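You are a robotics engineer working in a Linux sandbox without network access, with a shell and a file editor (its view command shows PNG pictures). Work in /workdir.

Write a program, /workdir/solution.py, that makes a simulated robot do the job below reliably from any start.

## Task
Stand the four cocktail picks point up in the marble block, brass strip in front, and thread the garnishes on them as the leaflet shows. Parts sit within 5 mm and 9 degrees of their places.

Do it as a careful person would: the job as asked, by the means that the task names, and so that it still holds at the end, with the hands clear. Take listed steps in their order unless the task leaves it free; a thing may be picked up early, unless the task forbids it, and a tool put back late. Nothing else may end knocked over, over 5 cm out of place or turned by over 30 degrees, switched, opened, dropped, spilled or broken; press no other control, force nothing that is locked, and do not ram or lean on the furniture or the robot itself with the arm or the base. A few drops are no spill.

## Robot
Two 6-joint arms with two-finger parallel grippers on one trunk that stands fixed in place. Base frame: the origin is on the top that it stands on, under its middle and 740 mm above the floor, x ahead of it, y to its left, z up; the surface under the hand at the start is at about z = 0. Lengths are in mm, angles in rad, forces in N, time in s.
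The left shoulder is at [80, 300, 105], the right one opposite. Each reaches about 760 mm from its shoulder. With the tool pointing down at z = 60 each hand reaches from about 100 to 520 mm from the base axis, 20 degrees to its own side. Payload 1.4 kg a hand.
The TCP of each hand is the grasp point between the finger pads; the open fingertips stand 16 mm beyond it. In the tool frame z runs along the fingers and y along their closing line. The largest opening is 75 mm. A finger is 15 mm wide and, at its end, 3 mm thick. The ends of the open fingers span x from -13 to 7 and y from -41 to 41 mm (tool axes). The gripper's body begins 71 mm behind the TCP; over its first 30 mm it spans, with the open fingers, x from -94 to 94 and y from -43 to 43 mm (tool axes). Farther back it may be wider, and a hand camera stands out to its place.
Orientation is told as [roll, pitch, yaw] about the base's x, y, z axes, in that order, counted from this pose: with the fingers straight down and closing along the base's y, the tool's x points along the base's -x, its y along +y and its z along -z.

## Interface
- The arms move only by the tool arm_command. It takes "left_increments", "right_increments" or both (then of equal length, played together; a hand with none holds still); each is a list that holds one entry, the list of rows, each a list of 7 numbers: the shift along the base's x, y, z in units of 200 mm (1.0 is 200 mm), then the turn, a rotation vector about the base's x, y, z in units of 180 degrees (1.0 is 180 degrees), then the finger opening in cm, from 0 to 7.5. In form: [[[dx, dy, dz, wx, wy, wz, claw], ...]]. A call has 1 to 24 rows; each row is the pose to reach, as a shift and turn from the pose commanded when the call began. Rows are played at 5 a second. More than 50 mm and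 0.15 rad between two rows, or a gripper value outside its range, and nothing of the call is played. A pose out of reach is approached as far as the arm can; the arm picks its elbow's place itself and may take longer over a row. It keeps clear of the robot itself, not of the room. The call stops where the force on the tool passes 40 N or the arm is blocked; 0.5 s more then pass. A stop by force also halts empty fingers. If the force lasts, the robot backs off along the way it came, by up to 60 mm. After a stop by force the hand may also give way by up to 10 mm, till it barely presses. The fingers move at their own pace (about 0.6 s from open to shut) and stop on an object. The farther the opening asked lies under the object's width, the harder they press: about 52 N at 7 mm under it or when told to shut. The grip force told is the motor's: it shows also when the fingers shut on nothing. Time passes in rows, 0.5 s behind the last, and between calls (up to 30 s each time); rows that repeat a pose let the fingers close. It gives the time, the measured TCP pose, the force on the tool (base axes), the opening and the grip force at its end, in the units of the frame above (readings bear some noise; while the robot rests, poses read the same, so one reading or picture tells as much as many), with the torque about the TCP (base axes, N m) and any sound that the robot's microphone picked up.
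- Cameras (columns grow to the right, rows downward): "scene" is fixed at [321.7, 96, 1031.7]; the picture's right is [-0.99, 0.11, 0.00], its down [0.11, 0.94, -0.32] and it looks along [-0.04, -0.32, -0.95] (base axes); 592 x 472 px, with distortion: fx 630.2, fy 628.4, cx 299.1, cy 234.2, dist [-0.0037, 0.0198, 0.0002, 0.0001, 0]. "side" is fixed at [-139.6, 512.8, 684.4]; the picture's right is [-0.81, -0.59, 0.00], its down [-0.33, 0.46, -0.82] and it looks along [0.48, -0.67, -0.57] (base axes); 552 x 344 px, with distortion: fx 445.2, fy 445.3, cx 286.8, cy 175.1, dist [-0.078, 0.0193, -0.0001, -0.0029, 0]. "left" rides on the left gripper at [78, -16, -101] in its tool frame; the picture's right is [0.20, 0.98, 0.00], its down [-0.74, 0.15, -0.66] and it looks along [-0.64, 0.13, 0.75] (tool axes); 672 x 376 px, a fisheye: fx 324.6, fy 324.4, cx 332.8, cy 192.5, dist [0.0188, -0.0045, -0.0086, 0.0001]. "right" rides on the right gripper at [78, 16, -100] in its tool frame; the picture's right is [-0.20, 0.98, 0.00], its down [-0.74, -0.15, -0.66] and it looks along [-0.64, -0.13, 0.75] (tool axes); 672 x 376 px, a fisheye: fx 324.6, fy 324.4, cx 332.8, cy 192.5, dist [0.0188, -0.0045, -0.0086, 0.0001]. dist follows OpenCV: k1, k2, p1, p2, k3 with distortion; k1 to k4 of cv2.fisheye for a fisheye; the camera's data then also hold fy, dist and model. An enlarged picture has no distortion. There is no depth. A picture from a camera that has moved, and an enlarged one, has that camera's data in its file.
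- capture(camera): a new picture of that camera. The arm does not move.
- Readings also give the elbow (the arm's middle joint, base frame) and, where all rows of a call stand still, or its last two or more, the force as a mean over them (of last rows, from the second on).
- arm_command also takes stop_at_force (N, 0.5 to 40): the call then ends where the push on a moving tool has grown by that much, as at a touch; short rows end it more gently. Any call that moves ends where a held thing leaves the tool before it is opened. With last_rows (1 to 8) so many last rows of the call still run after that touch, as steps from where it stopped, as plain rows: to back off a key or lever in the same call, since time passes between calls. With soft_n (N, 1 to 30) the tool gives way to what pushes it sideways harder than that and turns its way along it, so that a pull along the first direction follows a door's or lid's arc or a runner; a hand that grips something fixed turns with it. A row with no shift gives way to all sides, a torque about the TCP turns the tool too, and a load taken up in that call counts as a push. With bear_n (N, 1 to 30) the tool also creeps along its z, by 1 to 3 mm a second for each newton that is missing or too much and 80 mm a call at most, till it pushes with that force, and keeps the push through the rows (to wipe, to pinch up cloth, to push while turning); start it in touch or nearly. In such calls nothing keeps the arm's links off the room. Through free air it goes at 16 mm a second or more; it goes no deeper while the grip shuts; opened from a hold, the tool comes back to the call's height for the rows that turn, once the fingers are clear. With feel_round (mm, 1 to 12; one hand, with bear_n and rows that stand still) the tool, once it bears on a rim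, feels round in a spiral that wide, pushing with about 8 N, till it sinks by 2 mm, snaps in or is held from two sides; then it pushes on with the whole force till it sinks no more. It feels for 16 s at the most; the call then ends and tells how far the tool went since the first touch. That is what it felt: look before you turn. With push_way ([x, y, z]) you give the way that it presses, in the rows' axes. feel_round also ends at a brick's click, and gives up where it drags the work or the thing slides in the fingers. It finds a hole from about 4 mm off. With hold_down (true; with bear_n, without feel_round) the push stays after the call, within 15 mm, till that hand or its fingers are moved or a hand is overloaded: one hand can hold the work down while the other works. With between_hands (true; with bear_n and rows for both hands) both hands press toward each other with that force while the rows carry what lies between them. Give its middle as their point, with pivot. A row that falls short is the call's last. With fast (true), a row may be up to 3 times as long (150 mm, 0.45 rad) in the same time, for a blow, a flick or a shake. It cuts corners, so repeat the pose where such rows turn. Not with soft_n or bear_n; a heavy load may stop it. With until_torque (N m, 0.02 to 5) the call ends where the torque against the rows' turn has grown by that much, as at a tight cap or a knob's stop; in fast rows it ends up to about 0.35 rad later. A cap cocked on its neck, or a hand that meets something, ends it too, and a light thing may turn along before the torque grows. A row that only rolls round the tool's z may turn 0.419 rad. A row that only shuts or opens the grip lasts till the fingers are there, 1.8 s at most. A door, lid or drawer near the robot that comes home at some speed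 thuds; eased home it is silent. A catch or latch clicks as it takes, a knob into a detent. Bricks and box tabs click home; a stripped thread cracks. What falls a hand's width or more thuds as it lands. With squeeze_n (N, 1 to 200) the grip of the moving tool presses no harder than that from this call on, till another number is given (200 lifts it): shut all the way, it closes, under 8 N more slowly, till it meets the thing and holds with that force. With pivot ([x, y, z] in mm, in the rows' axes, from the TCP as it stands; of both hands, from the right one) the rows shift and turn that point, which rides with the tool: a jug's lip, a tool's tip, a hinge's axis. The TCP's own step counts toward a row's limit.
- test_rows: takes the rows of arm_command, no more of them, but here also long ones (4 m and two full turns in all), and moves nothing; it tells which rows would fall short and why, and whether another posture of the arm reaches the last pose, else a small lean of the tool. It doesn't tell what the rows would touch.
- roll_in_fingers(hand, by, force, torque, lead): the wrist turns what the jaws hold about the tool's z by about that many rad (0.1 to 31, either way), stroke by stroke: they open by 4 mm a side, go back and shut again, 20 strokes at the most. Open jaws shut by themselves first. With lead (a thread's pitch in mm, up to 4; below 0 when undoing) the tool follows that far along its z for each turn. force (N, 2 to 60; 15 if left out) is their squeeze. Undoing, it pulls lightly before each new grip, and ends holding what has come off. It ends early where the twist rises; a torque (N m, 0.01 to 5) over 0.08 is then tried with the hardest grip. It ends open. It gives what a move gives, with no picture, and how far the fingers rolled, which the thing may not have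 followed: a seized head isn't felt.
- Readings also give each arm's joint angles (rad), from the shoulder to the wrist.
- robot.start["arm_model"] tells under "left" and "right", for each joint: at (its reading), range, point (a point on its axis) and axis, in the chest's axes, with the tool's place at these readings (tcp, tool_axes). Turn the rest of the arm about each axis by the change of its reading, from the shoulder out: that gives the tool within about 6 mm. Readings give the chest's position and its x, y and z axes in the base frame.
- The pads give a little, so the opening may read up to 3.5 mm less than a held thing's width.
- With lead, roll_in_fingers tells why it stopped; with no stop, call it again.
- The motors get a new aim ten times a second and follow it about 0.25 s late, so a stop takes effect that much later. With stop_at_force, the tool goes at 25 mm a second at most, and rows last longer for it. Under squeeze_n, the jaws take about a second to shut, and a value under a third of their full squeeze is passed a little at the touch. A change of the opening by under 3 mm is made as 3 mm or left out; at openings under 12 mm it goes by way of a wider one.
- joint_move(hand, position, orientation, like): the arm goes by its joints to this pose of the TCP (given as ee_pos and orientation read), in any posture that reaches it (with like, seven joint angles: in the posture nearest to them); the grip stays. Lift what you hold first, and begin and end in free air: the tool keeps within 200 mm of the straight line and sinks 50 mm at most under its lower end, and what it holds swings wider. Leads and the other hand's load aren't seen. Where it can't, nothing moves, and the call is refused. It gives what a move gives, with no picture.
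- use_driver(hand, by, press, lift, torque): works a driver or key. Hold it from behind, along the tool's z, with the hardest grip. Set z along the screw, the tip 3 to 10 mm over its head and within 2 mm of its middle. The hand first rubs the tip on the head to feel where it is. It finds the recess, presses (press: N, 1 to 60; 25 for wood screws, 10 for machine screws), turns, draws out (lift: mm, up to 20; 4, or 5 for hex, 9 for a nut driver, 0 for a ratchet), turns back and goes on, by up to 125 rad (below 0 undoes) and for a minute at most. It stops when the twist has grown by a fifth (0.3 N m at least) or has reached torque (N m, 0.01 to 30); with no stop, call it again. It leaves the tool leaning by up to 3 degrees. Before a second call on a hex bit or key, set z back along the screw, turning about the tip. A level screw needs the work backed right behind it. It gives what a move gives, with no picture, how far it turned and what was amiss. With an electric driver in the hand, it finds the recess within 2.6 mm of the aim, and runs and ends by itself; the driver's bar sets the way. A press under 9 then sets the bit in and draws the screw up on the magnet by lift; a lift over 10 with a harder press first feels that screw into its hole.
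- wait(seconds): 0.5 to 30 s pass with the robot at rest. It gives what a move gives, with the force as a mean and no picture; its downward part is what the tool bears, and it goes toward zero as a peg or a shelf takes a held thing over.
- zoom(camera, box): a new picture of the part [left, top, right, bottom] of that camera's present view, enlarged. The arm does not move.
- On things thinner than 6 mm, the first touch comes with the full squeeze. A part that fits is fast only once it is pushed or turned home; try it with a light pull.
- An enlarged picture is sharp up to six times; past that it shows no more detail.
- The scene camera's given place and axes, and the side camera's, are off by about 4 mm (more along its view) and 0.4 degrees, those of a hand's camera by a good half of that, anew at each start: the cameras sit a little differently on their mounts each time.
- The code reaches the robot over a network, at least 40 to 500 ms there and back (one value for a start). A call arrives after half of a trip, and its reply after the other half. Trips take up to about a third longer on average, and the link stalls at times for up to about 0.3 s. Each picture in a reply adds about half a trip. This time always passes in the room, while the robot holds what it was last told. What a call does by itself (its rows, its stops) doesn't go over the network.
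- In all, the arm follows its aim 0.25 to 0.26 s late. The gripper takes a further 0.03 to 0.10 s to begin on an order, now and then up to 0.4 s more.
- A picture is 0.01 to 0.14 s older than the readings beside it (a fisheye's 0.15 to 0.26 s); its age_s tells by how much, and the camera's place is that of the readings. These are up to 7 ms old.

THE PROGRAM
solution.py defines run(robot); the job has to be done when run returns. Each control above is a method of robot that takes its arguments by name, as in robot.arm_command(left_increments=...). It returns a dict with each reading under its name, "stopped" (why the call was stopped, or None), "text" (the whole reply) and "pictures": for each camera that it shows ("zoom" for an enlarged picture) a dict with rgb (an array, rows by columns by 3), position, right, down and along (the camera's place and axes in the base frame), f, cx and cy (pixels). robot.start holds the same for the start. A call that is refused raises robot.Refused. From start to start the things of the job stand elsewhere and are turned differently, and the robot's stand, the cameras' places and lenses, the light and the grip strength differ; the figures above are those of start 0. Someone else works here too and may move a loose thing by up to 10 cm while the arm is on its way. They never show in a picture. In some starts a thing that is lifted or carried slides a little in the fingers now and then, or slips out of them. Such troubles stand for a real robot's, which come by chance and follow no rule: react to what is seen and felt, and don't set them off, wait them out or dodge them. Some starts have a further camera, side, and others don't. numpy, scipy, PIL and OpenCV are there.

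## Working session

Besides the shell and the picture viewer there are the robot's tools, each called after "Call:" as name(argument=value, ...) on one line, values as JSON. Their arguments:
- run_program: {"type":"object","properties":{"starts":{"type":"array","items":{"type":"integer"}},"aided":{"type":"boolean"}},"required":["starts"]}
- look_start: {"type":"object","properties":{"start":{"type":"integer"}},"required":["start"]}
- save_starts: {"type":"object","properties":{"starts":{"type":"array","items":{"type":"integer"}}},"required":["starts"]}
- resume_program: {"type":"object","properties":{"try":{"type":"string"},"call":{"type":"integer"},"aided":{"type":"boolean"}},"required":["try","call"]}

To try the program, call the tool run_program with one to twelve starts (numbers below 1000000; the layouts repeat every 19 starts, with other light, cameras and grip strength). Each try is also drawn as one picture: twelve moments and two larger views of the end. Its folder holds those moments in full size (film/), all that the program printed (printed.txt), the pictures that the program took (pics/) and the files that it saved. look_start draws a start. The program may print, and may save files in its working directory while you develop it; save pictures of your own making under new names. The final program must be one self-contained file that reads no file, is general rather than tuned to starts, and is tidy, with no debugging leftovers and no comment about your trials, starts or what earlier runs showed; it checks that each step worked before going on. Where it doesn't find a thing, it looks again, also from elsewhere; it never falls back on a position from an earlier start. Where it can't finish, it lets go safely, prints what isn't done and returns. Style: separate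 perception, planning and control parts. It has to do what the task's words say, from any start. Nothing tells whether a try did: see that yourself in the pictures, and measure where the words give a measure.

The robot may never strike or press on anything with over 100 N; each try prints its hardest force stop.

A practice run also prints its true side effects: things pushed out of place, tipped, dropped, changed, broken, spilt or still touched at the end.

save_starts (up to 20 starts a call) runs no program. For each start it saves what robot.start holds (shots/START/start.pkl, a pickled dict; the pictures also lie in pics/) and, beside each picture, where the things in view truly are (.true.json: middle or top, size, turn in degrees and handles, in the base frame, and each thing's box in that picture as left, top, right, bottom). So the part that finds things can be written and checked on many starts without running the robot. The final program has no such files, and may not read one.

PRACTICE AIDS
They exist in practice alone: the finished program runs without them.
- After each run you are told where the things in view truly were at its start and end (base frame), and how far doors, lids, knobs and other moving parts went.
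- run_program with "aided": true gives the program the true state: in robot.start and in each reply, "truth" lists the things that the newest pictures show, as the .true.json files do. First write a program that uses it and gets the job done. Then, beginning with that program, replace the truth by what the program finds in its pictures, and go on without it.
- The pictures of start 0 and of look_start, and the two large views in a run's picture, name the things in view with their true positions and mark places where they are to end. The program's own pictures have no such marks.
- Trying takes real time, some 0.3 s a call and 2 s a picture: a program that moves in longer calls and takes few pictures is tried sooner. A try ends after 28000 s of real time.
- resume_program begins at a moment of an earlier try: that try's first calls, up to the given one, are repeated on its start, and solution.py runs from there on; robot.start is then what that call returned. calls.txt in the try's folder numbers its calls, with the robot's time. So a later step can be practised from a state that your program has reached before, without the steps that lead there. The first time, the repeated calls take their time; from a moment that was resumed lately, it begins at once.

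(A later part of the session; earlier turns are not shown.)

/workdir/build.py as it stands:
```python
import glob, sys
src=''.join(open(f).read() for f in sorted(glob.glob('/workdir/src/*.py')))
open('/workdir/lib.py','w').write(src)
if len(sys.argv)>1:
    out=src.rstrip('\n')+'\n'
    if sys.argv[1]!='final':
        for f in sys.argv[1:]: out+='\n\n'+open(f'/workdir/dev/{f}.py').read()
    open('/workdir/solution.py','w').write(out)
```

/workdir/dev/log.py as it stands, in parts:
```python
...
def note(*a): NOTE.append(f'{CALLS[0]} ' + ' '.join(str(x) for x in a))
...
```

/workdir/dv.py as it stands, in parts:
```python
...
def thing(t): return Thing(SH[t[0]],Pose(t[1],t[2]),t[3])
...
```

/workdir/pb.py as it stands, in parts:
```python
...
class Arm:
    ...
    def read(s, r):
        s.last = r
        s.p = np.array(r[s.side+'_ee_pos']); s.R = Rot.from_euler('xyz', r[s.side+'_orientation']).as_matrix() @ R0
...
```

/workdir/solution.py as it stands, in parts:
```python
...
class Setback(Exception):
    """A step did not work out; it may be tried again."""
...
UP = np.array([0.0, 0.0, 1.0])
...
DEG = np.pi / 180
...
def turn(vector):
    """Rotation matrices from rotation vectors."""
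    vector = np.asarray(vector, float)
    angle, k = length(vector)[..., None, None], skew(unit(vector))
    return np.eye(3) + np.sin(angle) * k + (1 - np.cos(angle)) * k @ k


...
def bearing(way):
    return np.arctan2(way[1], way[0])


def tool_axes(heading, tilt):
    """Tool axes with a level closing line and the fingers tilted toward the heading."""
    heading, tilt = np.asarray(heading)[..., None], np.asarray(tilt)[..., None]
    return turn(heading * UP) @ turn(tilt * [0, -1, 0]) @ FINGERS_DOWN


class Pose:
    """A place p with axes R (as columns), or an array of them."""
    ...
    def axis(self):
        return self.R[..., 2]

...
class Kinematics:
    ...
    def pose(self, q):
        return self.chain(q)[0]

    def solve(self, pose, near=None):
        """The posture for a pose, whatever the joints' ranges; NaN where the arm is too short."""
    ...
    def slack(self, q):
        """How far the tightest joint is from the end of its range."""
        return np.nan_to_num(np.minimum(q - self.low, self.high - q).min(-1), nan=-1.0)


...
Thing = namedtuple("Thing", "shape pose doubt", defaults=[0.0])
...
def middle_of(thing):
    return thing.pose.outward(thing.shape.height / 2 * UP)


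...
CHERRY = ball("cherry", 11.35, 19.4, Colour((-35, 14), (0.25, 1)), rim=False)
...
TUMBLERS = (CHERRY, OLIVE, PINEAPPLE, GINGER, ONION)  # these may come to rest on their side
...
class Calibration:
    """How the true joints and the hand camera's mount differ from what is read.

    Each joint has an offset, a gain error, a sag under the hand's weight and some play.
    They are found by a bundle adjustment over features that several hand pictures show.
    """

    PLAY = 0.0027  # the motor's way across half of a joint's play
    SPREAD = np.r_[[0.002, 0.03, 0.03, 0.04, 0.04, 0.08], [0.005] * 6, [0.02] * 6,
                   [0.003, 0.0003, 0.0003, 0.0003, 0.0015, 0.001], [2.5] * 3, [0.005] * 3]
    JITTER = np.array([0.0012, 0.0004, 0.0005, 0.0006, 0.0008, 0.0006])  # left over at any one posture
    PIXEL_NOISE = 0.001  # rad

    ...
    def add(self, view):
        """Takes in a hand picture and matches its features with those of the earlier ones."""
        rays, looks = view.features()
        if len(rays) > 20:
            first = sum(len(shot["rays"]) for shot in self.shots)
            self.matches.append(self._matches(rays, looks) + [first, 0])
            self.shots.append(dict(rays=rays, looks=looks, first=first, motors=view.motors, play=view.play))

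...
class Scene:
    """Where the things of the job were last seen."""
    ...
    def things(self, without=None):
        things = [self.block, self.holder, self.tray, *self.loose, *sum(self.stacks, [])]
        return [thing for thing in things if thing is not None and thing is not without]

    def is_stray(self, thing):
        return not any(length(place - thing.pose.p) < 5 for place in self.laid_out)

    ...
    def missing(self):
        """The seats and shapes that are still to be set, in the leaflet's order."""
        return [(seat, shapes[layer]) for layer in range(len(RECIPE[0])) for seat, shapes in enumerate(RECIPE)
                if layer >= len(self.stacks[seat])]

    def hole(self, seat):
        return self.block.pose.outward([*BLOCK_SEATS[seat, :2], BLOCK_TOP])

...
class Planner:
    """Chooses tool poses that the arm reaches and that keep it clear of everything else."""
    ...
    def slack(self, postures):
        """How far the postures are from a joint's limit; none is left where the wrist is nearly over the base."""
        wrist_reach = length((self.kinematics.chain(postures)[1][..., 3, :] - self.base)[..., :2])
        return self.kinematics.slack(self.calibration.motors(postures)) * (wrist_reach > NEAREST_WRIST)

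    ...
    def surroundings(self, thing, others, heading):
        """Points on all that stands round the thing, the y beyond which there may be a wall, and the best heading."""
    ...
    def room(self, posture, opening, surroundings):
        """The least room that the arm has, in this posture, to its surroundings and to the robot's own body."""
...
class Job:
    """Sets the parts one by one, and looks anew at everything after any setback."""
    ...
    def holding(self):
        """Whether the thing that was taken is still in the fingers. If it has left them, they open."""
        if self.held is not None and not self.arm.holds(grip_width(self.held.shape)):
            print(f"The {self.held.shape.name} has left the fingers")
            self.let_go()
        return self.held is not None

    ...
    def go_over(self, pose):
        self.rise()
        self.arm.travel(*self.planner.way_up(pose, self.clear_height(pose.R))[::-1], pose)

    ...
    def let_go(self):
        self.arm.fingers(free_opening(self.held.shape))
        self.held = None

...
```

View /workdir/start0/pics/000_scene.png

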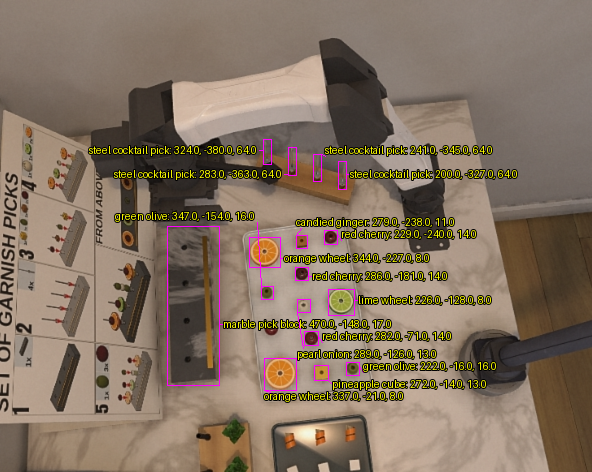

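```bash
cd /workdir && cat > dev/toss.py <<'EOF'
_put = Job.put; PLAN = {}
def toss(self, seat):
    rng = PLAN['rng']; P = self.planner
    for _ in range(300):
        p = self.source.place + rng.uniform(0.0, 0.95) * (self.scene.hole(seat) - self.source.place); p[2] = 150
        tool = Pose(p, tool_axes(bearing(p - P.base) + rng.uniform(-50, 50) * DEG, rng.uniform(85, 115) * DEG))
        q = P.kinematics.solve(tool)
        if P.slack(q) > 0.08 and P.room(q, 40, P.surroundings(Thing(CHERRY, Pose(p + [500, 0, 0])), self.scene.things(), None)) > 12: break
    else: return
    self.go_over(tool)
    if not self.holding(): raise Setback('lost')
    note('== TOSS', self.held.shape.name, p); self.let_go()
    raise Setback('tossed')
def put(self, seat, shape):
    if not PLAN:
        PLAN['rng'] = np.random.default_rng(int(self.arm.robot.start['pictures']['scene']['rgb'].sum())); PLAN['done'] = set()
    n = len(self.scene.missing())
    if shape in TUMBLERS and n not in PLAN['done']:
        PLAN['done'].add(n)
        if PLAN['rng'].uniform() < 0.7: toss(self, seat)
    return _put(self, seat, shape)
Job.put = put
tl = lambda T: round(np.arctan2((turn(T.yaw * UP).T @ T.axis)[0], -T.axis[2]) / DEG)
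_ins = Job.inspect
def inspect(self, thing):
    r = _ins(self, thing); note('== INSPECT', r.shape.name, middle_of(r), 'lean', round(np.arccos(r.pose.axis[2]) / DEG), 'toward', round(bearing(r.pose.axis) / DEG)); return r
Job.inspect = inspect
_rt = Planner.righting
def righting(self, thing, *a):
    r = _rt(self, thing, *a)
    note('== RIGHTING', r and (round(r[0].yaw / DEG), tl(r[0]), round(r[1].yaw / DEG), tl(r[1]), 'lean', round(np.arccos(abs((r[1].R @ r[0].R.T @ thing.pose.axis)[2])) / DEG))); return r
Planner.righting = righting
_ti2 = Scene.take_in
def take_in2(self, survey):
    _ti2(self, survey); note('== STRAYS', [(t.shape.name[:3], middle_of(t)) for t in self.loose if self.is_stray(t)])
Scene.take_in = take_in2
EOF
python3 build.py log toss && python3 -c "import ast;ast.parse(open('solution.py').read())"
```

```text
(no output)
```

Call:
run_program(starts=[1124,1125,1126,1127,1128,1129], aided=true)

```text
start 1124: the program ran to its end; ended at 2199 s after 1167 calls; force stops 0; side effects: none; picture: runs/033_start1124/film.png
truly, at the start (base frame, mm): marble pick block middle [452.0, -165.0, 17.0], turned -90.0 degrees; steel cocktail pick middle [217.0, -393.0, 64.0], turned -75.0 degrees; red cherry middle [264.0, -189.0, 14.0], turned -91.0 degrees; orange wheel middle [320.0, -238.0, 8.0], turned -91.0 degrees; red cherry middle [266.0, -79.0, 14.0], turned -91.0 degrees; steel cocktail pick middle [261.0, -381.0, 64.0], turned -75.0 degrees; candied ginger middle [255.0, -246.0, 11.0], turned -91.0 degrees; lime wheel middle [207.0, -133.0, 8.0], turned -91.0 degrees; red cherry middle [205.0, -245.0, 14.0], turned -91.0 degrees; steel cocktail pick middle [304.0, -370.0, 64.0], turned -75.0 degrees; green olive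 middle [209.0, -21.0, 16.0], turned -91.0 degrees; pearl onion middle [270.0, -134.0, 13.0], turned -91.0 degrees; green olive middle [326.0, -165.0, 16.0], turned -91.0 degrees; steel cocktail pick middle [347.0, -358.0, 64.0], turned -75.0 degrees; pineapple cube middle [259.0, -22.0, 13.0], turned -91.0 degrees; orange wheel middle [324.0, -32.0, 8.0], turned -91.0 degrees
truly, at the end (base frame, mm): marble pick block middle [452.0, -165.0, 17.0], turned -90.0 degrees; steel cocktail pick middle [459.0, -259.0, 68.0], turned -30.0 degrees; red cherry middle [459.0, -135.0, 84.0], turned -91.0 degrees; orange wheel middle [460.0, -258.0, 75.0], turned -114.0 degrees; red cherry middle [459.0, -73.0, 90.0], turned 162.0 degrees; steel cocktail pick middle [459.0, -197.0, 68.0], turned -76.0 degrees; candied ginger middle [459.0, -134.0, 60.0], turned -90.0 degrees; lime wheel middle [459.0, -136.0, 70.0], turned -61.0 degrees; red cherry middle [459.0, -260.0, 89.0], turned -91.0 degrees; steel cocktail pick middle [460.0, -135.0, 68.0], turned -75.0 degrees; green olive middle [459.0, -198.0, 106.0], turned 8.0 degrees; pearl onion middle [460.0, -197.0, 86.0], turned -138.0 degrees; green olive middle [459.0, -196.0, 65.0], turned -130.0 degrees; steel cocktail pick middle [459.0, -72.0, 68.0], turned -67.0 degrees; pineapple cube middle [459.0, -259.0, 62.0], turned -90.0 degrees; orange wheel middle [458.0, -72.0, 76.0], turned -128.0 degrees
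Setback: tossed
Setback: tossed
Setback: the stray pineapple cube is not seen where it should be
Setback: tossed
Setback: tossed
Setback: no olive is seen that can be gripped
Setback: no olive is seen that can be gripped
Setback: no olive is seen that can be gripped
Setback: the olive is not seen where it should be
Setback: tossed
calls 1167 real 2669 cpu 597 []

start 1125: the program ran to its end; ended at 2623 s after 1230 calls; force stops 0; side effects: none; picture: runs/033_start1125/film.png
truly, at the start (base frame, mm): marble pick block middle [459.0, -173.0, 17.0], turned -94.0 degrees; steel cocktail pick middle [241.0, -356.0, 64.0], turned -81.0 degrees; red cherry middle [251.0, -186.0, 14.0], turned -80.0 degrees; orange wheel middle [316.0, -223.0, 8.0], turned -80.0 degrees; red cherry middle [232.0, -78.0, 14.0], turned -80.0 degrees; steel cocktail pick middle [285.0, -348.0, 64.0], turned -81.0 degrees; candied ginger middle [253.0, -244.0, 11.0], turned -80.0 degrees; lime wheel middle [184.0, -142.0, 8.0], turned -80.0 degrees; red cherry middle [204.0, -252.0, 14.0], turned -80.0 degrees; steel cocktail pick middle [330.0, -341.0, 64.0], turned -81.0 degrees; green olive middle [164.0, -32.0, 16.0], turned -80.0 degrees; pearl onion middle [246.0, -131.0, 13.0], turned -80.0 degrees; green olive middle [308.0, -150.0, 16.0], turned -80.0 degrees; steel cocktail pick middle [374.0, -334.0, 64.0], turned -81.0 degrees; pineapple cube middle [214.0, -23.0, 13.0], turned -80.0 degrees; orange wheel middle [279.0, -20.0, 8.0], turned -80.0 degrees
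truly, at the end (base frame, mm): marble pick block middle [459.0, -173.0, 17.0], turned -94.0 degrees; steel cocktail pick middle [460.0, -266.0, 68.0], turned -54.0 degrees; red cherry middle [251.0, -186.0, 14.0], turned -80.0 degrees; orange wheel middle [316.0, -223.0, 8.0], turned -80.0 degrees; red cherry middle [473.0, -83.0, 63.0], turned -100.0 degrees; steel cocktail pick middle [464.0, -205.0, 68.0], turned -78.0 degrees; candied ginger middle [468.0, -144.0, 60.0], turned 176.0 degrees; lime wheel middle [469.0, -144.0, 70.0], turned -24.0 degrees; red cherry middle [204.0, -252.0, 14.0], turned -80.0 degrees; steel cocktail pick middle [469.0, -144.0, 68.0], turned -85.0 degrees; green olive middle [463.0, -205.0, 65.0], turned -69.0 degrees; pearl onion middle [360.0, -64.0, 9.0], turned 87.0 degrees; green olive middle [308.0, -150.0, 16.0], turned -80.0 degrees; steel cocktail pick middle [473.0, -82.0, 68.0], turned -78.0 degrees; pineapple cube middle [459.0, -266.0, 62.0], turned -95.0 degrees; orange wheel middle [474.0, -83.0, 76.0], turned -139.0 degrees
Setback: tossed
Setback: the cherry is not seen where it should be
Setback: tossed
Setback: tossed
Setback: the stray pineapple cube is not seen where it should be
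Setback: the stray pineapple cube is not seen where it should be
Setback: the stray pineapple cube is not seen where it should be
Setback: the stray pineapple cube is not seen where it should be
Setback: tossed
Setback: the arm was stopped on its way
Setback: the arm was stopped on its way
Setback: the arm was stopped on its way
Setback: the arm was stopped on its way
Setback: the fingers did not close on the pearl onion
Not done: the pearl onion at seat 3
Not done: the orange wheel at seat 4
Not done: the cherry at seat 1
Not done: the cherry at seat 2
Not done: the olive at seat 3
Not done: the cherry at seat 4
calls 1230 real 2867 cpu 589 ['1104 STOPPED stopped in row 24 (right hand): the arm was blo']

start 1126: the program ran to its end; ended at 2862 s after 1403 calls; force stops 0; side effects: none; picture: runs/033_start1126/film.png
truly, at the start (base frame, mm): marble pick block middle [460.0, -225.0, 17.0], turned -89.0 degrees; steel cocktail pick middle [288.0, -426.0, 64.0], turned -93.0 degrees; red cherry middle [276.0, -289.0, 14.0], turned -88.0 degrees; orange wheel middle [334.0, -335.0, 8.0], turned -88.0 degrees; red cherry middle [273.0, -179.0, 14.0], turned -88.0 degrees; steel cocktail pick middle [333.0, -429.0, 64.0], turned -93.0 degrees; candied ginger middle [270.0, -346.0, 11.0], turned -88.0 degrees; lime wheel middle [217.0, -236.0, 8.0], turned -88.0 degrees; red cherry middle [220.0, -347.0, 14.0], turned -88.0 degrees; steel cocktail pick middle [378.0, -431.0, 64.0], turned -93.0 degrees; green olive middle [214.0, -124.0, 16.0], turned -88.0 degrees; pearl onion middle [280.0, -234.0, 13.0], turned -88.0 degrees; green olive middle [337.0, -262.0, 16.0], turned -88.0 degrees; steel cocktail pick middle [423.0, -433.0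, 64.0], turned -93.0 degrees; pineapple cube middle [264.0, -122.0, 13.0], turned -88.0 degrees; orange wheel middle [329.0, -130.0, 8.0], turned -88.0 degrees
truly, at the end (base frame, mm): marble pick block middle [460.0, -225.0, 17.0], turned -89.0 degrees; steel cocktail pick middle [468.0, -317.0, 68.0], turned -76.0 degrees; red cherry middle [467.0, -193.0, 84.0], turned -67.0 degrees; orange wheel middle [470.0, -316.0, 75.0], turned -94.0 degrees; red cherry middle [465.0, -133.0, 90.0], turned 15.0 degrees; steel cocktail pick middle [468.0, -256.0, 68.0], turned -85.0 degrees; candied ginger middle [467.0, -195.0, 60.0], turned 1.0 degrees; lime wheel middle [467.0, -194.0, 70.0], turned -132.0 degrees; red cherry middle [220.0, -347.0, 14.0], turned -88.0 degrees; steel cocktail pick middle [467.0, -194.0, 68.0], turned -84.0 degrees; green olive middle [271.0, -252.0, 14.0], turned 77.0 degrees; pearl onion middle [468.0, -255.0, 86.0], turned 51.0 degrees; green olive middle [469.0, -256.0, 65.0], turned -131.0 degrees; steel cocktail pick middle [465.0, -132.0, 68.0], turned -78.0 degrees; pineapple cube middle [468.0, -316.0, 62.0], turned -88.0 degrees; orange wheel middle [466.0, -132.0, 76.0], turned -118.0 degrees
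Setback: tossed
Setback: tossed
Setback: the pearl onion is not seen where it should be
Setback: the fingers did not close on the pearl onion
Setback: no pearl onion is seen that can be gripped
Setback: the orange wheel is not seen where it should be
Setback: tossed
Setback: tossed
Setback: tossed
Setback: the olive is not seen where it should be
Setback: no olive is seen that can be gripped
Setback: no olive is seen that can be gripped
Setback: the olive is not seen where it should be
Setback: the olive is not seen where it should be
Not done: the olive at seat 3
Not done: the cherry at seat 4
calls 1403 real 3278 cpu 724 []

start 1127: the program ran to its end; ended at 6792 s after 3113 calls; force stops 0; side effects: gp cherry02 broken; picture: runs/033_start1127/film.png
truly, at the start (base frame, mm): marble pick block middle [406.0, -72.0, 17.0], turned -97.0 degrees; steel cocktail pick middle [238.0, -346.0, 64.0], turned -87.0 degrees; red cherry middle [231.0, -126.0, 14.0], turned -93.0 degrees; orange wheel middle [285.0, -177.0, 8.0], turned -93.0 degrees; red cherry middle [238.0, -16.0, 14.0], turned -93.0 degrees; steel cocktail pick middle [283.0, -344.0, 64.0], turned -87.0 degrees; candied ginger middle [220.0, -182.0, 11.0], turned -93.0 degrees; lime wheel middle [177.0, -67.0, 8.0], turned -93.0 degrees; red cherry middle [170.0, -179.0, 14.0], turned -93.0 degrees; steel cocktail pick middle [328.0, -341.0, 64.0], turned -87.0 degrees; green olive middle [183.0, 45.0, 16.0], turned -93.0 degrees; pearl onion middle [240.0, -71.0, 13.0], turned -93.0 degrees; green olive middle [295.0, -104.0, 16.0], turned -93.0 degrees; steel cocktail pick middle [373.0, -339.0, 64.0], turned -87.0 degrees; pineapple cube middle [233.0, 42.0, 13.0],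 turned -93.0 degrees; orange wheel middle [298.0, 29.0, 8.0], turned -93.0 degrees
truly, at the end (base frame, mm): marble pick block middle [406.0, -72.0, 17.0], turned -97.0 degrees; steel cocktail pick middle [406.0, -163.0, 68.0], turned -64.0 degrees; red cherry middle [425.0, 18.0, 90.0], turned -129.0 degrees; orange wheel middle [408.0, -162.0, 75.0], turned -141.0 degrees; red cherry middle [306.0, -346.0, 35.0], turned 63.0 degrees; steel cocktail pick middle [411.0, -105.0, 68.0], turned -86.0 degrees; candied ginger middle [417.0, -44.0, 60.0], turned -7.0 degrees; lime wheel middle [417.0, -43.0, 70.0], turned -61.0 degrees; red cherry middle [417.0, -43.0, 84.0], turned 158.0 degrees; steel cocktail pick middle [418.0, -43.0, 68.0], turned -79.0 degrees; green olive middle [410.0, -106.0, 65.0], turned 132.0 degrees; pearl onion middle [410.0, -105.0, 86.0], turned -48.0 degrees; green olive middle [409.0, -105.0, 106.0], turned 77.0 degrees; steel cocktail pick middle [426.0, 18.0, 68.0], turned -63.0 degrees; pineapple cube middle [407.0, -162.0, 62.0], turned 174.0 degrees; orange wheel middle [426.0, 18.0, 76.0], turned -129.0 degrees
Setback: tossed
Setback: tossed
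Setback: tossed
Setback: tossed
Setback: the stray pineapple cube is not seen where it should be
Setback: the stray pineapple cube is not seen where it should be
Setback: tossed
Setback: no pearl onion is seen that can be gripped
Setback: tossed
Setback: the stray cherry could not be stood up
Setback: the cherry did not go in
Setback: the cherry did not go in
Setback: the cherry did not go in
Setback: tossed
Setback: the stray cherry could not be stood up
Setback: the stray cherry could not be stood up
Setback: the fingers did not close on the cherry
Setback: tossed
Setback: no olive is seen that can be gripped
Setback: the stray cherry could not be stood up
Setback: the cherry is not seen where it should be
Setback: the cherry is not seen where it should be
Setback: the cherry is not seen where it should be
Setback: the cherry is not seen where it should be
Setback: the cherry is not seen where it should be
Not done: the cherry at seat 4
calls 3113 real 7349 cpu 1420 []

start 1128: the program ran to its end; ended at 1517 s after 736 calls; force stops 0; side effects: none; picture: runs/033_start1128/film.png
truly, at the start (base frame, mm): marble pick block middle [390.0, -59.0, 17.0], turned -93.0 degrees; steel cocktail pick middle [172.0, -319.0, 64.0], turned -91.0 degrees; red cherry middle [199.0, -115.0, 14.0], turned -91.0 degrees; orange wheel middle [254.0, -164.0, 8.0], turned -91.0 degrees; red cherry middle [201.0, -5.0, 14.0], turned -91.0 degrees; steel cocktail pick middle [217.0, -320.0, 64.0], turned -91.0 degrees; candied ginger middle [189.0, -172.0, 11.0], turned -91.0 degrees; lime wheel middle [142.0, -58.0, 8.0], turned -91.0 degrees; red cherry middle [139.0, -170.0, 14.0], turned -91.0 degrees; steel cocktail pick middle [262.0, -320.0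, 64.0], turned -91.0 degrees; green olive middle [145.0, 54.0, 16.0], turned -91.0 degrees; pearl onion middle [205.0, -60.0, 13.0], turned -91.0 degrees; green olive middle [261.0, -91.0, 16.0], turned -91.0 degrees; steel cocktail pick middle [307.0, -321.0, 64.0], turned -91.0 degrees; pineapple cube middle [195.0, 52.0, 13.0], turned -91.0 degrees; orange wheel middle [259.0, 42.0, 8.0], turned -91.0 degrees
truly, at the end (base frame, mm): marble pick block middle [390.0, -59.0, 17.0], turned -93.0 degrees; steel cocktail pick middle [392.0, -152.0, 68.0], turned -55.0 degrees; red cherry middle [199.0, -115.0, 14.0], turned -91.0 degrees; orange wheel middle [407.0, 34.0, 79.0], turned -87.0 degrees; red cherry middle [197.0, -8.0, 14.0], turned -90.0 degrees; steel cocktail pick middle [396.0, -91.0, 68.0], turned -54.0 degrees; candied ginger middle [400.0, -30.0, 60.0], turned 177.0 degrees; lime wheel middle [142.0, -58.0, 8.0], turned -91.0 degrees; red cherry middle [139.0, -170.0, 14.0], turned -91.0 degrees; steel cocktail pick middle [399.0, -29.0, 68.0], turned -79.0 degrees; green olive middle [200.0, 26.0, 13.0], turned -41.0 degrees; pearl onion middle [205.0, -60.0, 13.0], turned -91.0 degrees; green olive middle [396.0, -91.0, 65.0], turned -139.0 degrees; steel cocktail pick middle [406.0, 34.0, 68.0], turned -71.0 degrees; pineapple cube middle [391.0, -151.0, 62.0], turned 177.0 degrees; orange wheel middle [389.0, 22.0, 58.0], turned -140.0 degrees
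Setback: tossed
Setback: the arm was stopped on its way
Setback: the olive is not seen where it should be
The orange wheel has left the fingers
Setback: the part is no longer in the fingers
Setback: the orange wheel is not seen where it should be
Setback: no orange wheel is seen that can be gripped
Setback: no orange wheel is seen that can be gripped
Setback: no orange wheel is seen that can be gripped
Setback: no orange wheel is seen that can be gripped
Not done: the orange wheel at seat 1
Not done: the lime wheel at seat 2
Not done: the pearl onion at seat 3
Not done: the orange wheel at seat 4
Not done: the cherry at seat 1
Not done: the cherry at seat 2
Not done: the olive at seat 3
Not done: the cherry at seat 4
calls 736 real 1871 cpu 433 ['497 STOPPED stopped in row 7 (right hand): the held thing le']

start 1129: the program ran to its end; ended at 2803 s after 1385 calls; force stops 0; side effects: none; picture: runs/033_start1129/film.png
truly, at the start (base frame, mm): marble pick block middle [403.0, -77.0, 17.0], turned -88.0 degrees; steel cocktail pick middle [179.0, -339.0, 64.0], turned -88.0 degrees; red cherry middle [197.0, -148.0, 14.0], turned -90.0 degrees; orange wheel middle [254.0, -196.0, 8.0], turned -90.0 degrees; red cherry middle [198.0, -38.0, 14.0], turned -90.0 degrees; steel cocktail pick middle [224.0, -337.0, 64.0], turned -88.0 degrees; candied ginger middle [189.0, -205.0, 11.0], turned -90.0 degrees; lime wheel middle [139.0, -93.0, 8.0], turned -90.0 degrees; red cherry middle [139.0, -205.0, 14.0], turned -90.0 degrees; steel cocktail pick middle [269.0, -335.0, 64.0], turned -88.0 degrees; green olive middle [140.0, 19.0, 16.0], turned -90.0 degrees; pearl onion middle [202.0, -93.0, 13.0], turned -90.0 degrees; green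 olive middle [259.0, -123.0, 16.0], turned -90.0 degrees; steel cocktail pick middle [314.0, -333.0, 64.0], turned -88.0 degrees; pineapple cube middle [190.0, 19.0, 13.0], turned -90.0 degrees; orange wheel middle [255.0, 10.0, 8.0], turned -90.0 degrees
truly, at the end (base frame, mm): marble pick block middle [403.0, -77.0, 17.0], turned -88.0 degrees; steel cocktail pick middle [414.0, -169.0, 68.0], turned -33.0 degrees; red cherry middle [414.0, -50.0, 83.0], turned 135.0 degrees; orange wheel middle [415.0, -170.0, 75.0], turned -96.0 degrees; red cherry middle [406.0, 16.0, 90.0], turned -140.0 degrees; steel cocktail pick middle [412.0, -108.0, 68.0], turned -25.0 degrees; candied ginger middle [412.0, -48.0, 60.0], turned -180.0 degrees; lime wheel middle [413.0, -49.0, 70.0], turned -44.0 degrees; red cherry middle [413.0, -169.0, 88.0], turned 97.0 degrees; steel cocktail pick middle [413.0, -48.0, 68.0], turned -78.0 degrees; green olive middle [410.0, -108.0, 106.0], turned -52.0 degrees; pearl onion middle [411.0, -107.0, 86.0], turned 160.0 degrees; green olive middle [412.0, -108.0, 65.0], turned -137.0 degrees; steel cocktail pick middle [407.0, 16.0, 68.0], turned -70.0 degrees; pineapple cube middle [414.0, -170.0, 62.0], turned -88.0 degrees; orange wheel middle [407.0, 15.0, 76.0], turned -126.0 degrees
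Setback: tossed
Setback: tossed
Setback: tossed
Setback: tossed
Setback: the pineapple cube is not seen where it should be
Setback: no pineapple cube is seen that can be gripped
Setback: tossed
Setback: no olive is seen that can be gripped
Setback: no olive is seen that can be gripped
Setback: tossed
Setback: the fingers did not close on the cherry
Setback: the stray cherry is not seen where it should be
calls 1385 real 3328 cpu 622 ['1259 STOPPED stopped in row 4 (right hand): the held thing l']
```

```bash
cd /workdir && for s in 1124 1125 1126; do echo "=== $s"; grep -E "TOSS|INSPECT|RIGHTING|STRAYS|SETBACK|STOPPED|TEXT" runs/033_start$s/notes.txt | grep -v "SETBACK tossed" | sed 's/array//g' | cut -c1-170; done
```

```text
=== 1124
38 == STRAYS []
233 == TOSS olive [ 374.8 -142.6  150. ]
235 TEXT heard: thud
274 == STRAYS []
317 == TOSS pineapple cube [ 376.4 -168.5  150. ]
319 TEXT heard: thud
357 == STRAYS [('pin', ([ 364.1, -169.5,    8.2]))]
371 == INSPECT pineapple cube [ 364.4 -169.4    9.3] lean 25 toward -8
371 == RIGHTING (-9, 20, -75, 45, 'lean', 1)
392 SETBACK the stray pineapple cube is not seen where it should be
430 == STRAYS [('pin', ([ 231.8, -387.5,   34.8]))]
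444 == INSPECT pineapple cube [ 232.6 -387.5   34.5] lean 1 toward 33
595 == TOSS cherry [319.8 -78.5 150. ]
597 TEXT heard: thud
635 == STRAYS [('che', ([ 337.5, -103.6,   10.8]))]
648 == INSPECT cherry [ 336.9 -103.2   12.1] lean 2 toward 10
686 == TOSS cherry [ 402.  -149.9  150. ]
688 TEXT heard: thud
726 == STRAYS [('che', ([ 414.9, -151.8,   40.4]))]
739 == INSPECT cherry [ 413.  -152.3   41.9] lean 58 toward -159
739 == RIGHTING (21, 35, 15, -25, 'lean', 2)
768 == INSPECT cherry [ 233.4 -388.3   34.8] lean 1 toward -76
796 SETBACK no olive is seen that can be gripped
834 == STRAYS []
837 SETBACK no olive is seen that can be gripped
874 == STRAYS []
878 SETBACK no olive is seen that can be gripped
915 == STRAYS [('oli', ([ 536.3, -287.3,   54.6]))]
930 == INSPECT olive [ 536.6 -286.8   58.1] lean 57 toward 146
930 == RIGHTING (41, 60, 105, -40, 'lean', 83)
933 SETBACK the olive is not seen where it should be
971 == STRAYS [('oli', ([ 364.6, -231.8,    5.7]))]
985 == INSPECT olive [ 365.  -231.4    6.9] lean 85 toward 156
985 == RIGHTING (-24, 20, 60, -45, 'lean', 20)
1013 == INSPECT olive [ 278.4 -372.2   37.3] lean 1 toward 11
1029 == TOSS olive [ 443.3 -208.   150. ]
1069 == STRAYS [('oli', ([ 380.3, -191.4,    6.5]))]
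1083 == INSPECT olive [ 381.  -191.1    7.1] lean 78 toward -121
1083 == RIGHTING (-106, -15, -75, 55, 'lean', 17)
1116 == INSPECT olive [ 277.8 -374.8   36.5] lean 1 toward 160
=== 1125
38 == STRAYS []
179 == TOSS cherry [301.5 -95.2 150. ]
181 TEXT heard: thud
220 == STRAYS [('che', ([ 206. , -102.3,   13.9])), ('pea', ([ 229.1, -141.7,   12.8]))]
226 SETBACK the cherry is not seen where it should be
264 == STRAYS [('che', ([ 205.8, -102.6,   13.9])), ('che', ([ 282.6, -107.4,   13.1])), ('pea', ([ 229.4, -141.9,   13.5]))]
280 == INSPECT cherry [ 282.9 -107.3   14. ] lean 1 toward 38
358 == TOSS olive [ 412.3 -188.4  150. ]
360 TEXT heard: thud
398 == STRAYS [('che', ([ 205.9, -102.4,   13.9])), ('pea', ([ 229.3, -141.5,   13.1])), ('oli', ([ 355.2, -194.4,    6.9]))]
412 == INSPECT olive [ 355.  -193.8    8.6] lean 71 toward -173
412 == RIGHTING (7, 20, 75, -40, 'lean', 11)
442 == INSPECT olive [ 292.8 -348.9   37.5] lean 1 toward -20
482 == TOSS pineapple cube [ 387.  -213.2  150. ]
522 == STRAYS [('che', ([ 205.9, -102.5,   13.7])), ('pin', ([ 357.9, -251. ,    7.7])), ('pea', ([ 229.3, -141.7,   13. ]))]
535 == INSPECT pineapple cube [ 357.4 -249.6    9.5] lean 90 toward 80
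535 == RIGHTING (-10, 20, -105, 30, 'lean', 90)
552 SETBACK the stray pineapple cube is not seen where it should be
591 == STRAYS [('che', ([ 206. , -102.2,   13.4])), ('pea', ([ 229.4, -141.7,   13.3])), ('pin', ([ 246.5, -356.2,   37.6]))]
605 == INSPECT pineapple cube [ 248.1 -356.9   36.4] lean 90 toward -14
605 == RIGHTING (76, -20, 75, -30, 'lean', 90)
623 SETBACK the stray pineapple cube is not seen where it should be
661 == STRAYS [('che', ([ 205.9, -102.7,   13.8])), ('pea', ([ 229.5, -141.4,   12.6])), ('pin', ([ 247.5, -358.6,   37.5]))]
675 == INSPECT pineapple cube [ 249.3 -359.4   35.9] lean 90 toward -15
675 == RIGHTING (-105, 30, 75, -30, 'lean', 90)
696 SETBACK the stray pineapple cube is not seen where it should be
734 == STRAYS [('che', ([ 205.8, -102.4,   14. ])), ('pea', ([ 229.2, -141.4,   12.8])), ('pin', ([ 292.9, -340.3,   36.6]))]
747 == INSPECT pineapple cube [ 294.6 -341.2   34.9] lean 91 toward -14
747 == RIGHTING (-14, 50, 75, -40, 'lean', 1)
771 SETBACK the stray pineapple cube is not seen where it should be
809 == STRAYS [('che', ([ 205.9, -102.3,   14.2])), ('pea', ([ 229.5, -141.7,   13.4])), ('pin', ([ 290.3, -349.8,   35.3]))]
823 == INSPECT pineapple cube [ 291.5 -350.    34.4] lean 1 toward 54
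925 == INSPECT pearl onion [ 229.4 -141.7   14.1] lean 1 toward -34
941 == TOSS pearl onion [ 369.4 -185.4  150. ]
943 TEXT heard: thud
981 == STRAYS [('che', ([ 206. , -102.4,   13.7])), ('pea', ([317.8, 121.2,  12.3]))]
992 == INSPECT pearl onion [318.7 122.8  12.3] lean 92 toward 0
992 == RIGHTING (-180, -15, -75, 55, 'lean', 18)
994 TEXT right hand out of reach, approached as far as the arm can: row 22 (row 22: the arm would meet the other arm; short by 9.0 mm and 0.052 rad)
994 SETBACK the arm was stopped on its way
1032 == STRAYS [('che', ([ 206. , -102.4,   13.5])), ('pea', ([320. , 124.3,   9.5]))]
1047 == INSPECT pearl onion [320.  124.6  10.6] lean 87 toward 170
1047 == RIGHTING (170, -15, -75, 55, 'lean', 17)
1049 TEXT right hand out of reach, approached as far as the arm can: row 14 (row 14: the arm would meet the other arm; short by 15.0 mm and 0.105 rad)
1049 SETBACK the arm was stopped on its way
1087 == STRAYS [('che', ([ 206. , -102.4,   13.6])), ('pea', ([320.2, 124.9,   9.3]))]
1101 == INSPECT pearl onion [321.1 126.1  10.6] lean 52 toward 14
1101 == RIGHTING (14, 10, -75, 55, 'lean', 7)
1104 STOPPED stopped in row 24 (right hand): the arm was blocked (hand on something outside); the commanded pose is now the measured one
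1104 TEXT stops so far: 1 / stopped in row 24 (right hand): the arm was blocked (hand on something outside); the commanded pose is now the measured one
1104 SETBACK the arm was stopped on its way
1105 TEXT stops so far: 1
1106 TEXT stops so far: 1
1108 TEXT stops so far: 1
1110 TEXT stops so far: 1
1112 TEXT stops so far: 1
1114 TEXT stops so far: 1
1116 TEXT stops so far: 1
1117 TEXT stops so far: 1
1119 TEXT stops so far: 1
1121 TEXT stops so far: 1
1123 TEXT stops so far: 1
1125 TEXT stops so far: 1
1127 TEXT stops so far: 1
1129 TEXT stops so far: 1
1131 TEXT stops so far: 1
1133 TEXT stops so far: 1
1135 TEXT stops so far: 1
1137 TEXT stops so far: 1
1139 TEXT stops so far: 1
1141 TEXT stops so far: 1
1142 == STRAYS [('che', ([ 206. , -102.6,   13.9])), ('pea', ([320.2, 124.4,   9.6]))]
1143 TEXT stops so far: 1
1146 TEXT stops so far: 1
1148 TEXT stops so far: 1
1150 TEXT stops so far: 1
1152 TEXT stops so far: 1
1153 TEXT stops so far: 1
1154 == INSPECT pearl onion [319.6 124.   10.9] lean 86 toward 170
1154 == RIGHTING (170, -15, -75, 55, 'lean', 16)
1155 TEXT stops so far: 1
1156 TEXT right hand out of reach, approached as far as the arm can: row 19 (row 19: the arm would meet the other arm; short by 17.0 mm and 0.087 rad) / stops so far: 1
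1156 SETBACK the arm was stopped on its way
1157 TEXT stops so far: 1
1158 TEXT stops so far: 1
1160 TEXT stops so far: 1
1162 TEXT stops so far: 1
1164 TEXT stops so far: 1
1166 TEXT stops so far: 1
1168 TEXT stops so far: 1
1169 TEXT stops so far: 1
1171 TEXT stops so far: 1
1173 TEXT stops so far: 1
1175 TEXT stops so far: 1
1177 TEXT stops so far: 1
1179 TEXT stops so far: 1
1181 TEXT stops so far: 1
1183 TEXT stops so far: 1
1185 TEXT stops so far: 1
1187 TEXT stops so far: 1
1189 TEXT stops so far: 1
1191 TEXT stops so far: 1
1193 TEXT stops so far: 1
1194 == STRAYS [('che', ([ 206. , -102.3,   13.5])), ('pea', ([319.8, 124.1,   9.8]))]
1195 TEXT stops so far: 1
1196 TEXT stops so far: 1
1199 TEXT stops so far: 1
1201 TEXT stops so far: 1
1203 TEXT stops so far: 1
1205 TEXT stops so far: 1
1207 TEXT stops so far: 1
1208 == INSPECT pearl onion [318.9 123.3  12. ] lean 95 toward 120
1208 == RIGHTING (-60, -15, -75, 55, 'lean', 15)
1209 TEXT stops so far: 1
1210 TEXT stops so far: 1
1211 TEXT stops so far: 1
1213 TEXT stops so far: 1
1215 TEXT stops so far: 1
1216 TEXT stops so far: 1
1217 TEXT stops so far: 1
1218 TEXT stops so far: 1
1219 TEXT stops so far: 1
1220 TEXT stops so far: 1
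1221 TEXT stops so far: 1
1222 TEXT stops so far: 1
1223 TEXT stops so far: 1
1224 TEXT stops so far: 1
1225 TEXT stops so far: 1
1226 TEXT stops so far: 1
1227 TEXT stops so far: 1
1228 TEXT stops so far: 1
1228 SETBACK the fingers did not close on the pearl onion
1229 TEXT stops so far: 1
1230 TEXT stops so far: 1
=== 1126
38 == STRAYS []
240 == TOSS olive [ 343.7 -261.3  150. ]
242 TEXT heard: thud
280 == STRAYS [('oli', ([ 285.9, -226.2,   14.9]))]
295 == INSPECT olive [ 286.4 -225.9   15.8] lean 95 toward 118
295 == RIGHTING (28, -15, -105, 45, 'lean', 88)
321 == INSPECT olive [ 342.4 -432.    38.3] lean 85 toward 163
321 == RIGHTING (-17, 45, 90, -40, 'lean', 0)
358 == INSPECT olive [ 344.  -430.3   40.3] lean 2 toward -75
512 == TOSS pearl onion [ 436.8 -253.7  150. ]
514 TEXT heard: thud
552 == STRAYS [('pea', ([321.5,  28.3,  13.4]))]
565 == INSPECT pearl onion [321.1  27.8  14.4] lean 91 toward 117
565 == RIGHTING (-63, -15, -90, 55, 'lean', 19)
569 SETBACK the pearl onion is not seen where it should be
607 == STRAYS [('pea', ([227.4,  28.7,  14.5]))]
621 == INSPECT pearl onion [228.3  28.4  15.8] lean 58 toward 0
621 == RIGHTING (0, -15, -15, 45, 'lean', 2)
632 SETBACK the fingers did not close on the pearl onion
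670 == STRAYS []
674 SETBACK no pearl onion is seen that can be gripped
711 == STRAYS [('pea', ([ 366.6, -200. ,   12.6]))]
725 == INSPECT pearl onion [ 367.3 -199.9   11.6] lean 61 toward -99
725 == RIGHTING (6, 15, -90, 55, 'lean', 77)
762 == INSPECT pearl onion [ 300.8 -427.8   38.2] lean 69 toward 156
762 == RIGHTING (-24, 40, 90, -30, 'lean', 1)
790 == INSPECT pearl onion [ 344.8 -431.1   37.2] lean 1 toward 37
825 SETBACK the orange wheel is not seen where it should be
863 == STRAYS [('ora', ([ 309.6, -283. ,   11.1]))]
904 == TOSS cherry [ 388.3 -147.8  150. ]
906 TEXT heard: thud
944 == STRAYS [('che', ([ 390.3, -135.7,   11.8]))]
957 == INSPECT cherry [ 390.1 -135.7   12.6] lean 66 toward -152
957 == RIGHTING (148, -15, 105, -45, 'lean', 83)
986 == INSPECT cherry [ 344.6 -437.    39.1] lean 60 toward 156
986 == RIGHTING (-24, 40, 30, -20, 'lean', 0)
1016 == INSPECT cherry [ 345.8 -427.4   37.9] lean 1 toward -53
1055 == TOSS cherry [ 443.8 -199.6  150. ]
1095 == STRAYS [('che', ([ 364.4, -101.2,   10.9]))]
1108 == INSPECT cherry [ 364.8 -101.1   11.9] lean 1 toward 87
1151 == TOSS olive [ 283.3 -165.6  150. ]
1153 TEXT heard: thud
1192 == STRAYS [('oli', ([ 549.5, -376.8,   57.4]))]
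1206 == INSPECT olive [ 550.1 -375.8   60.6] lean 59 toward 145
1206 == RIGHTING (40, 45, 105, -45, 'lean', 77)
1209 SETBACK the olive is not seen where it should be
1247 == STRAYS []
1251 SETBACK no olive is seen that can be gripped
1288 == STRAYS []
1292 SETBACK no olive is seen that can be gripped
1329 == STRAYS [('oli', ([ 552.3, -379.1,   55.7]))]
1343 == INSPECT olive [ 553.2 -377.2   59.7] lean 60 toward 151
1343 == RIGHTING (31, 55, 105, -40, 'lean', 67)
1346 SETBACK the olive is not seen where it should be
1384 == STRAYS [('oli', ([ 550. , -376.5,   57.5]))]
1398 == INSPECT olive [ 551.3 -376.1   60.9] lean 62 toward 152
1398 == RIGHTING (32, 50, 105, -45, 'lean', 67)
1401 SETBACK the olive is not seen where it should be
```

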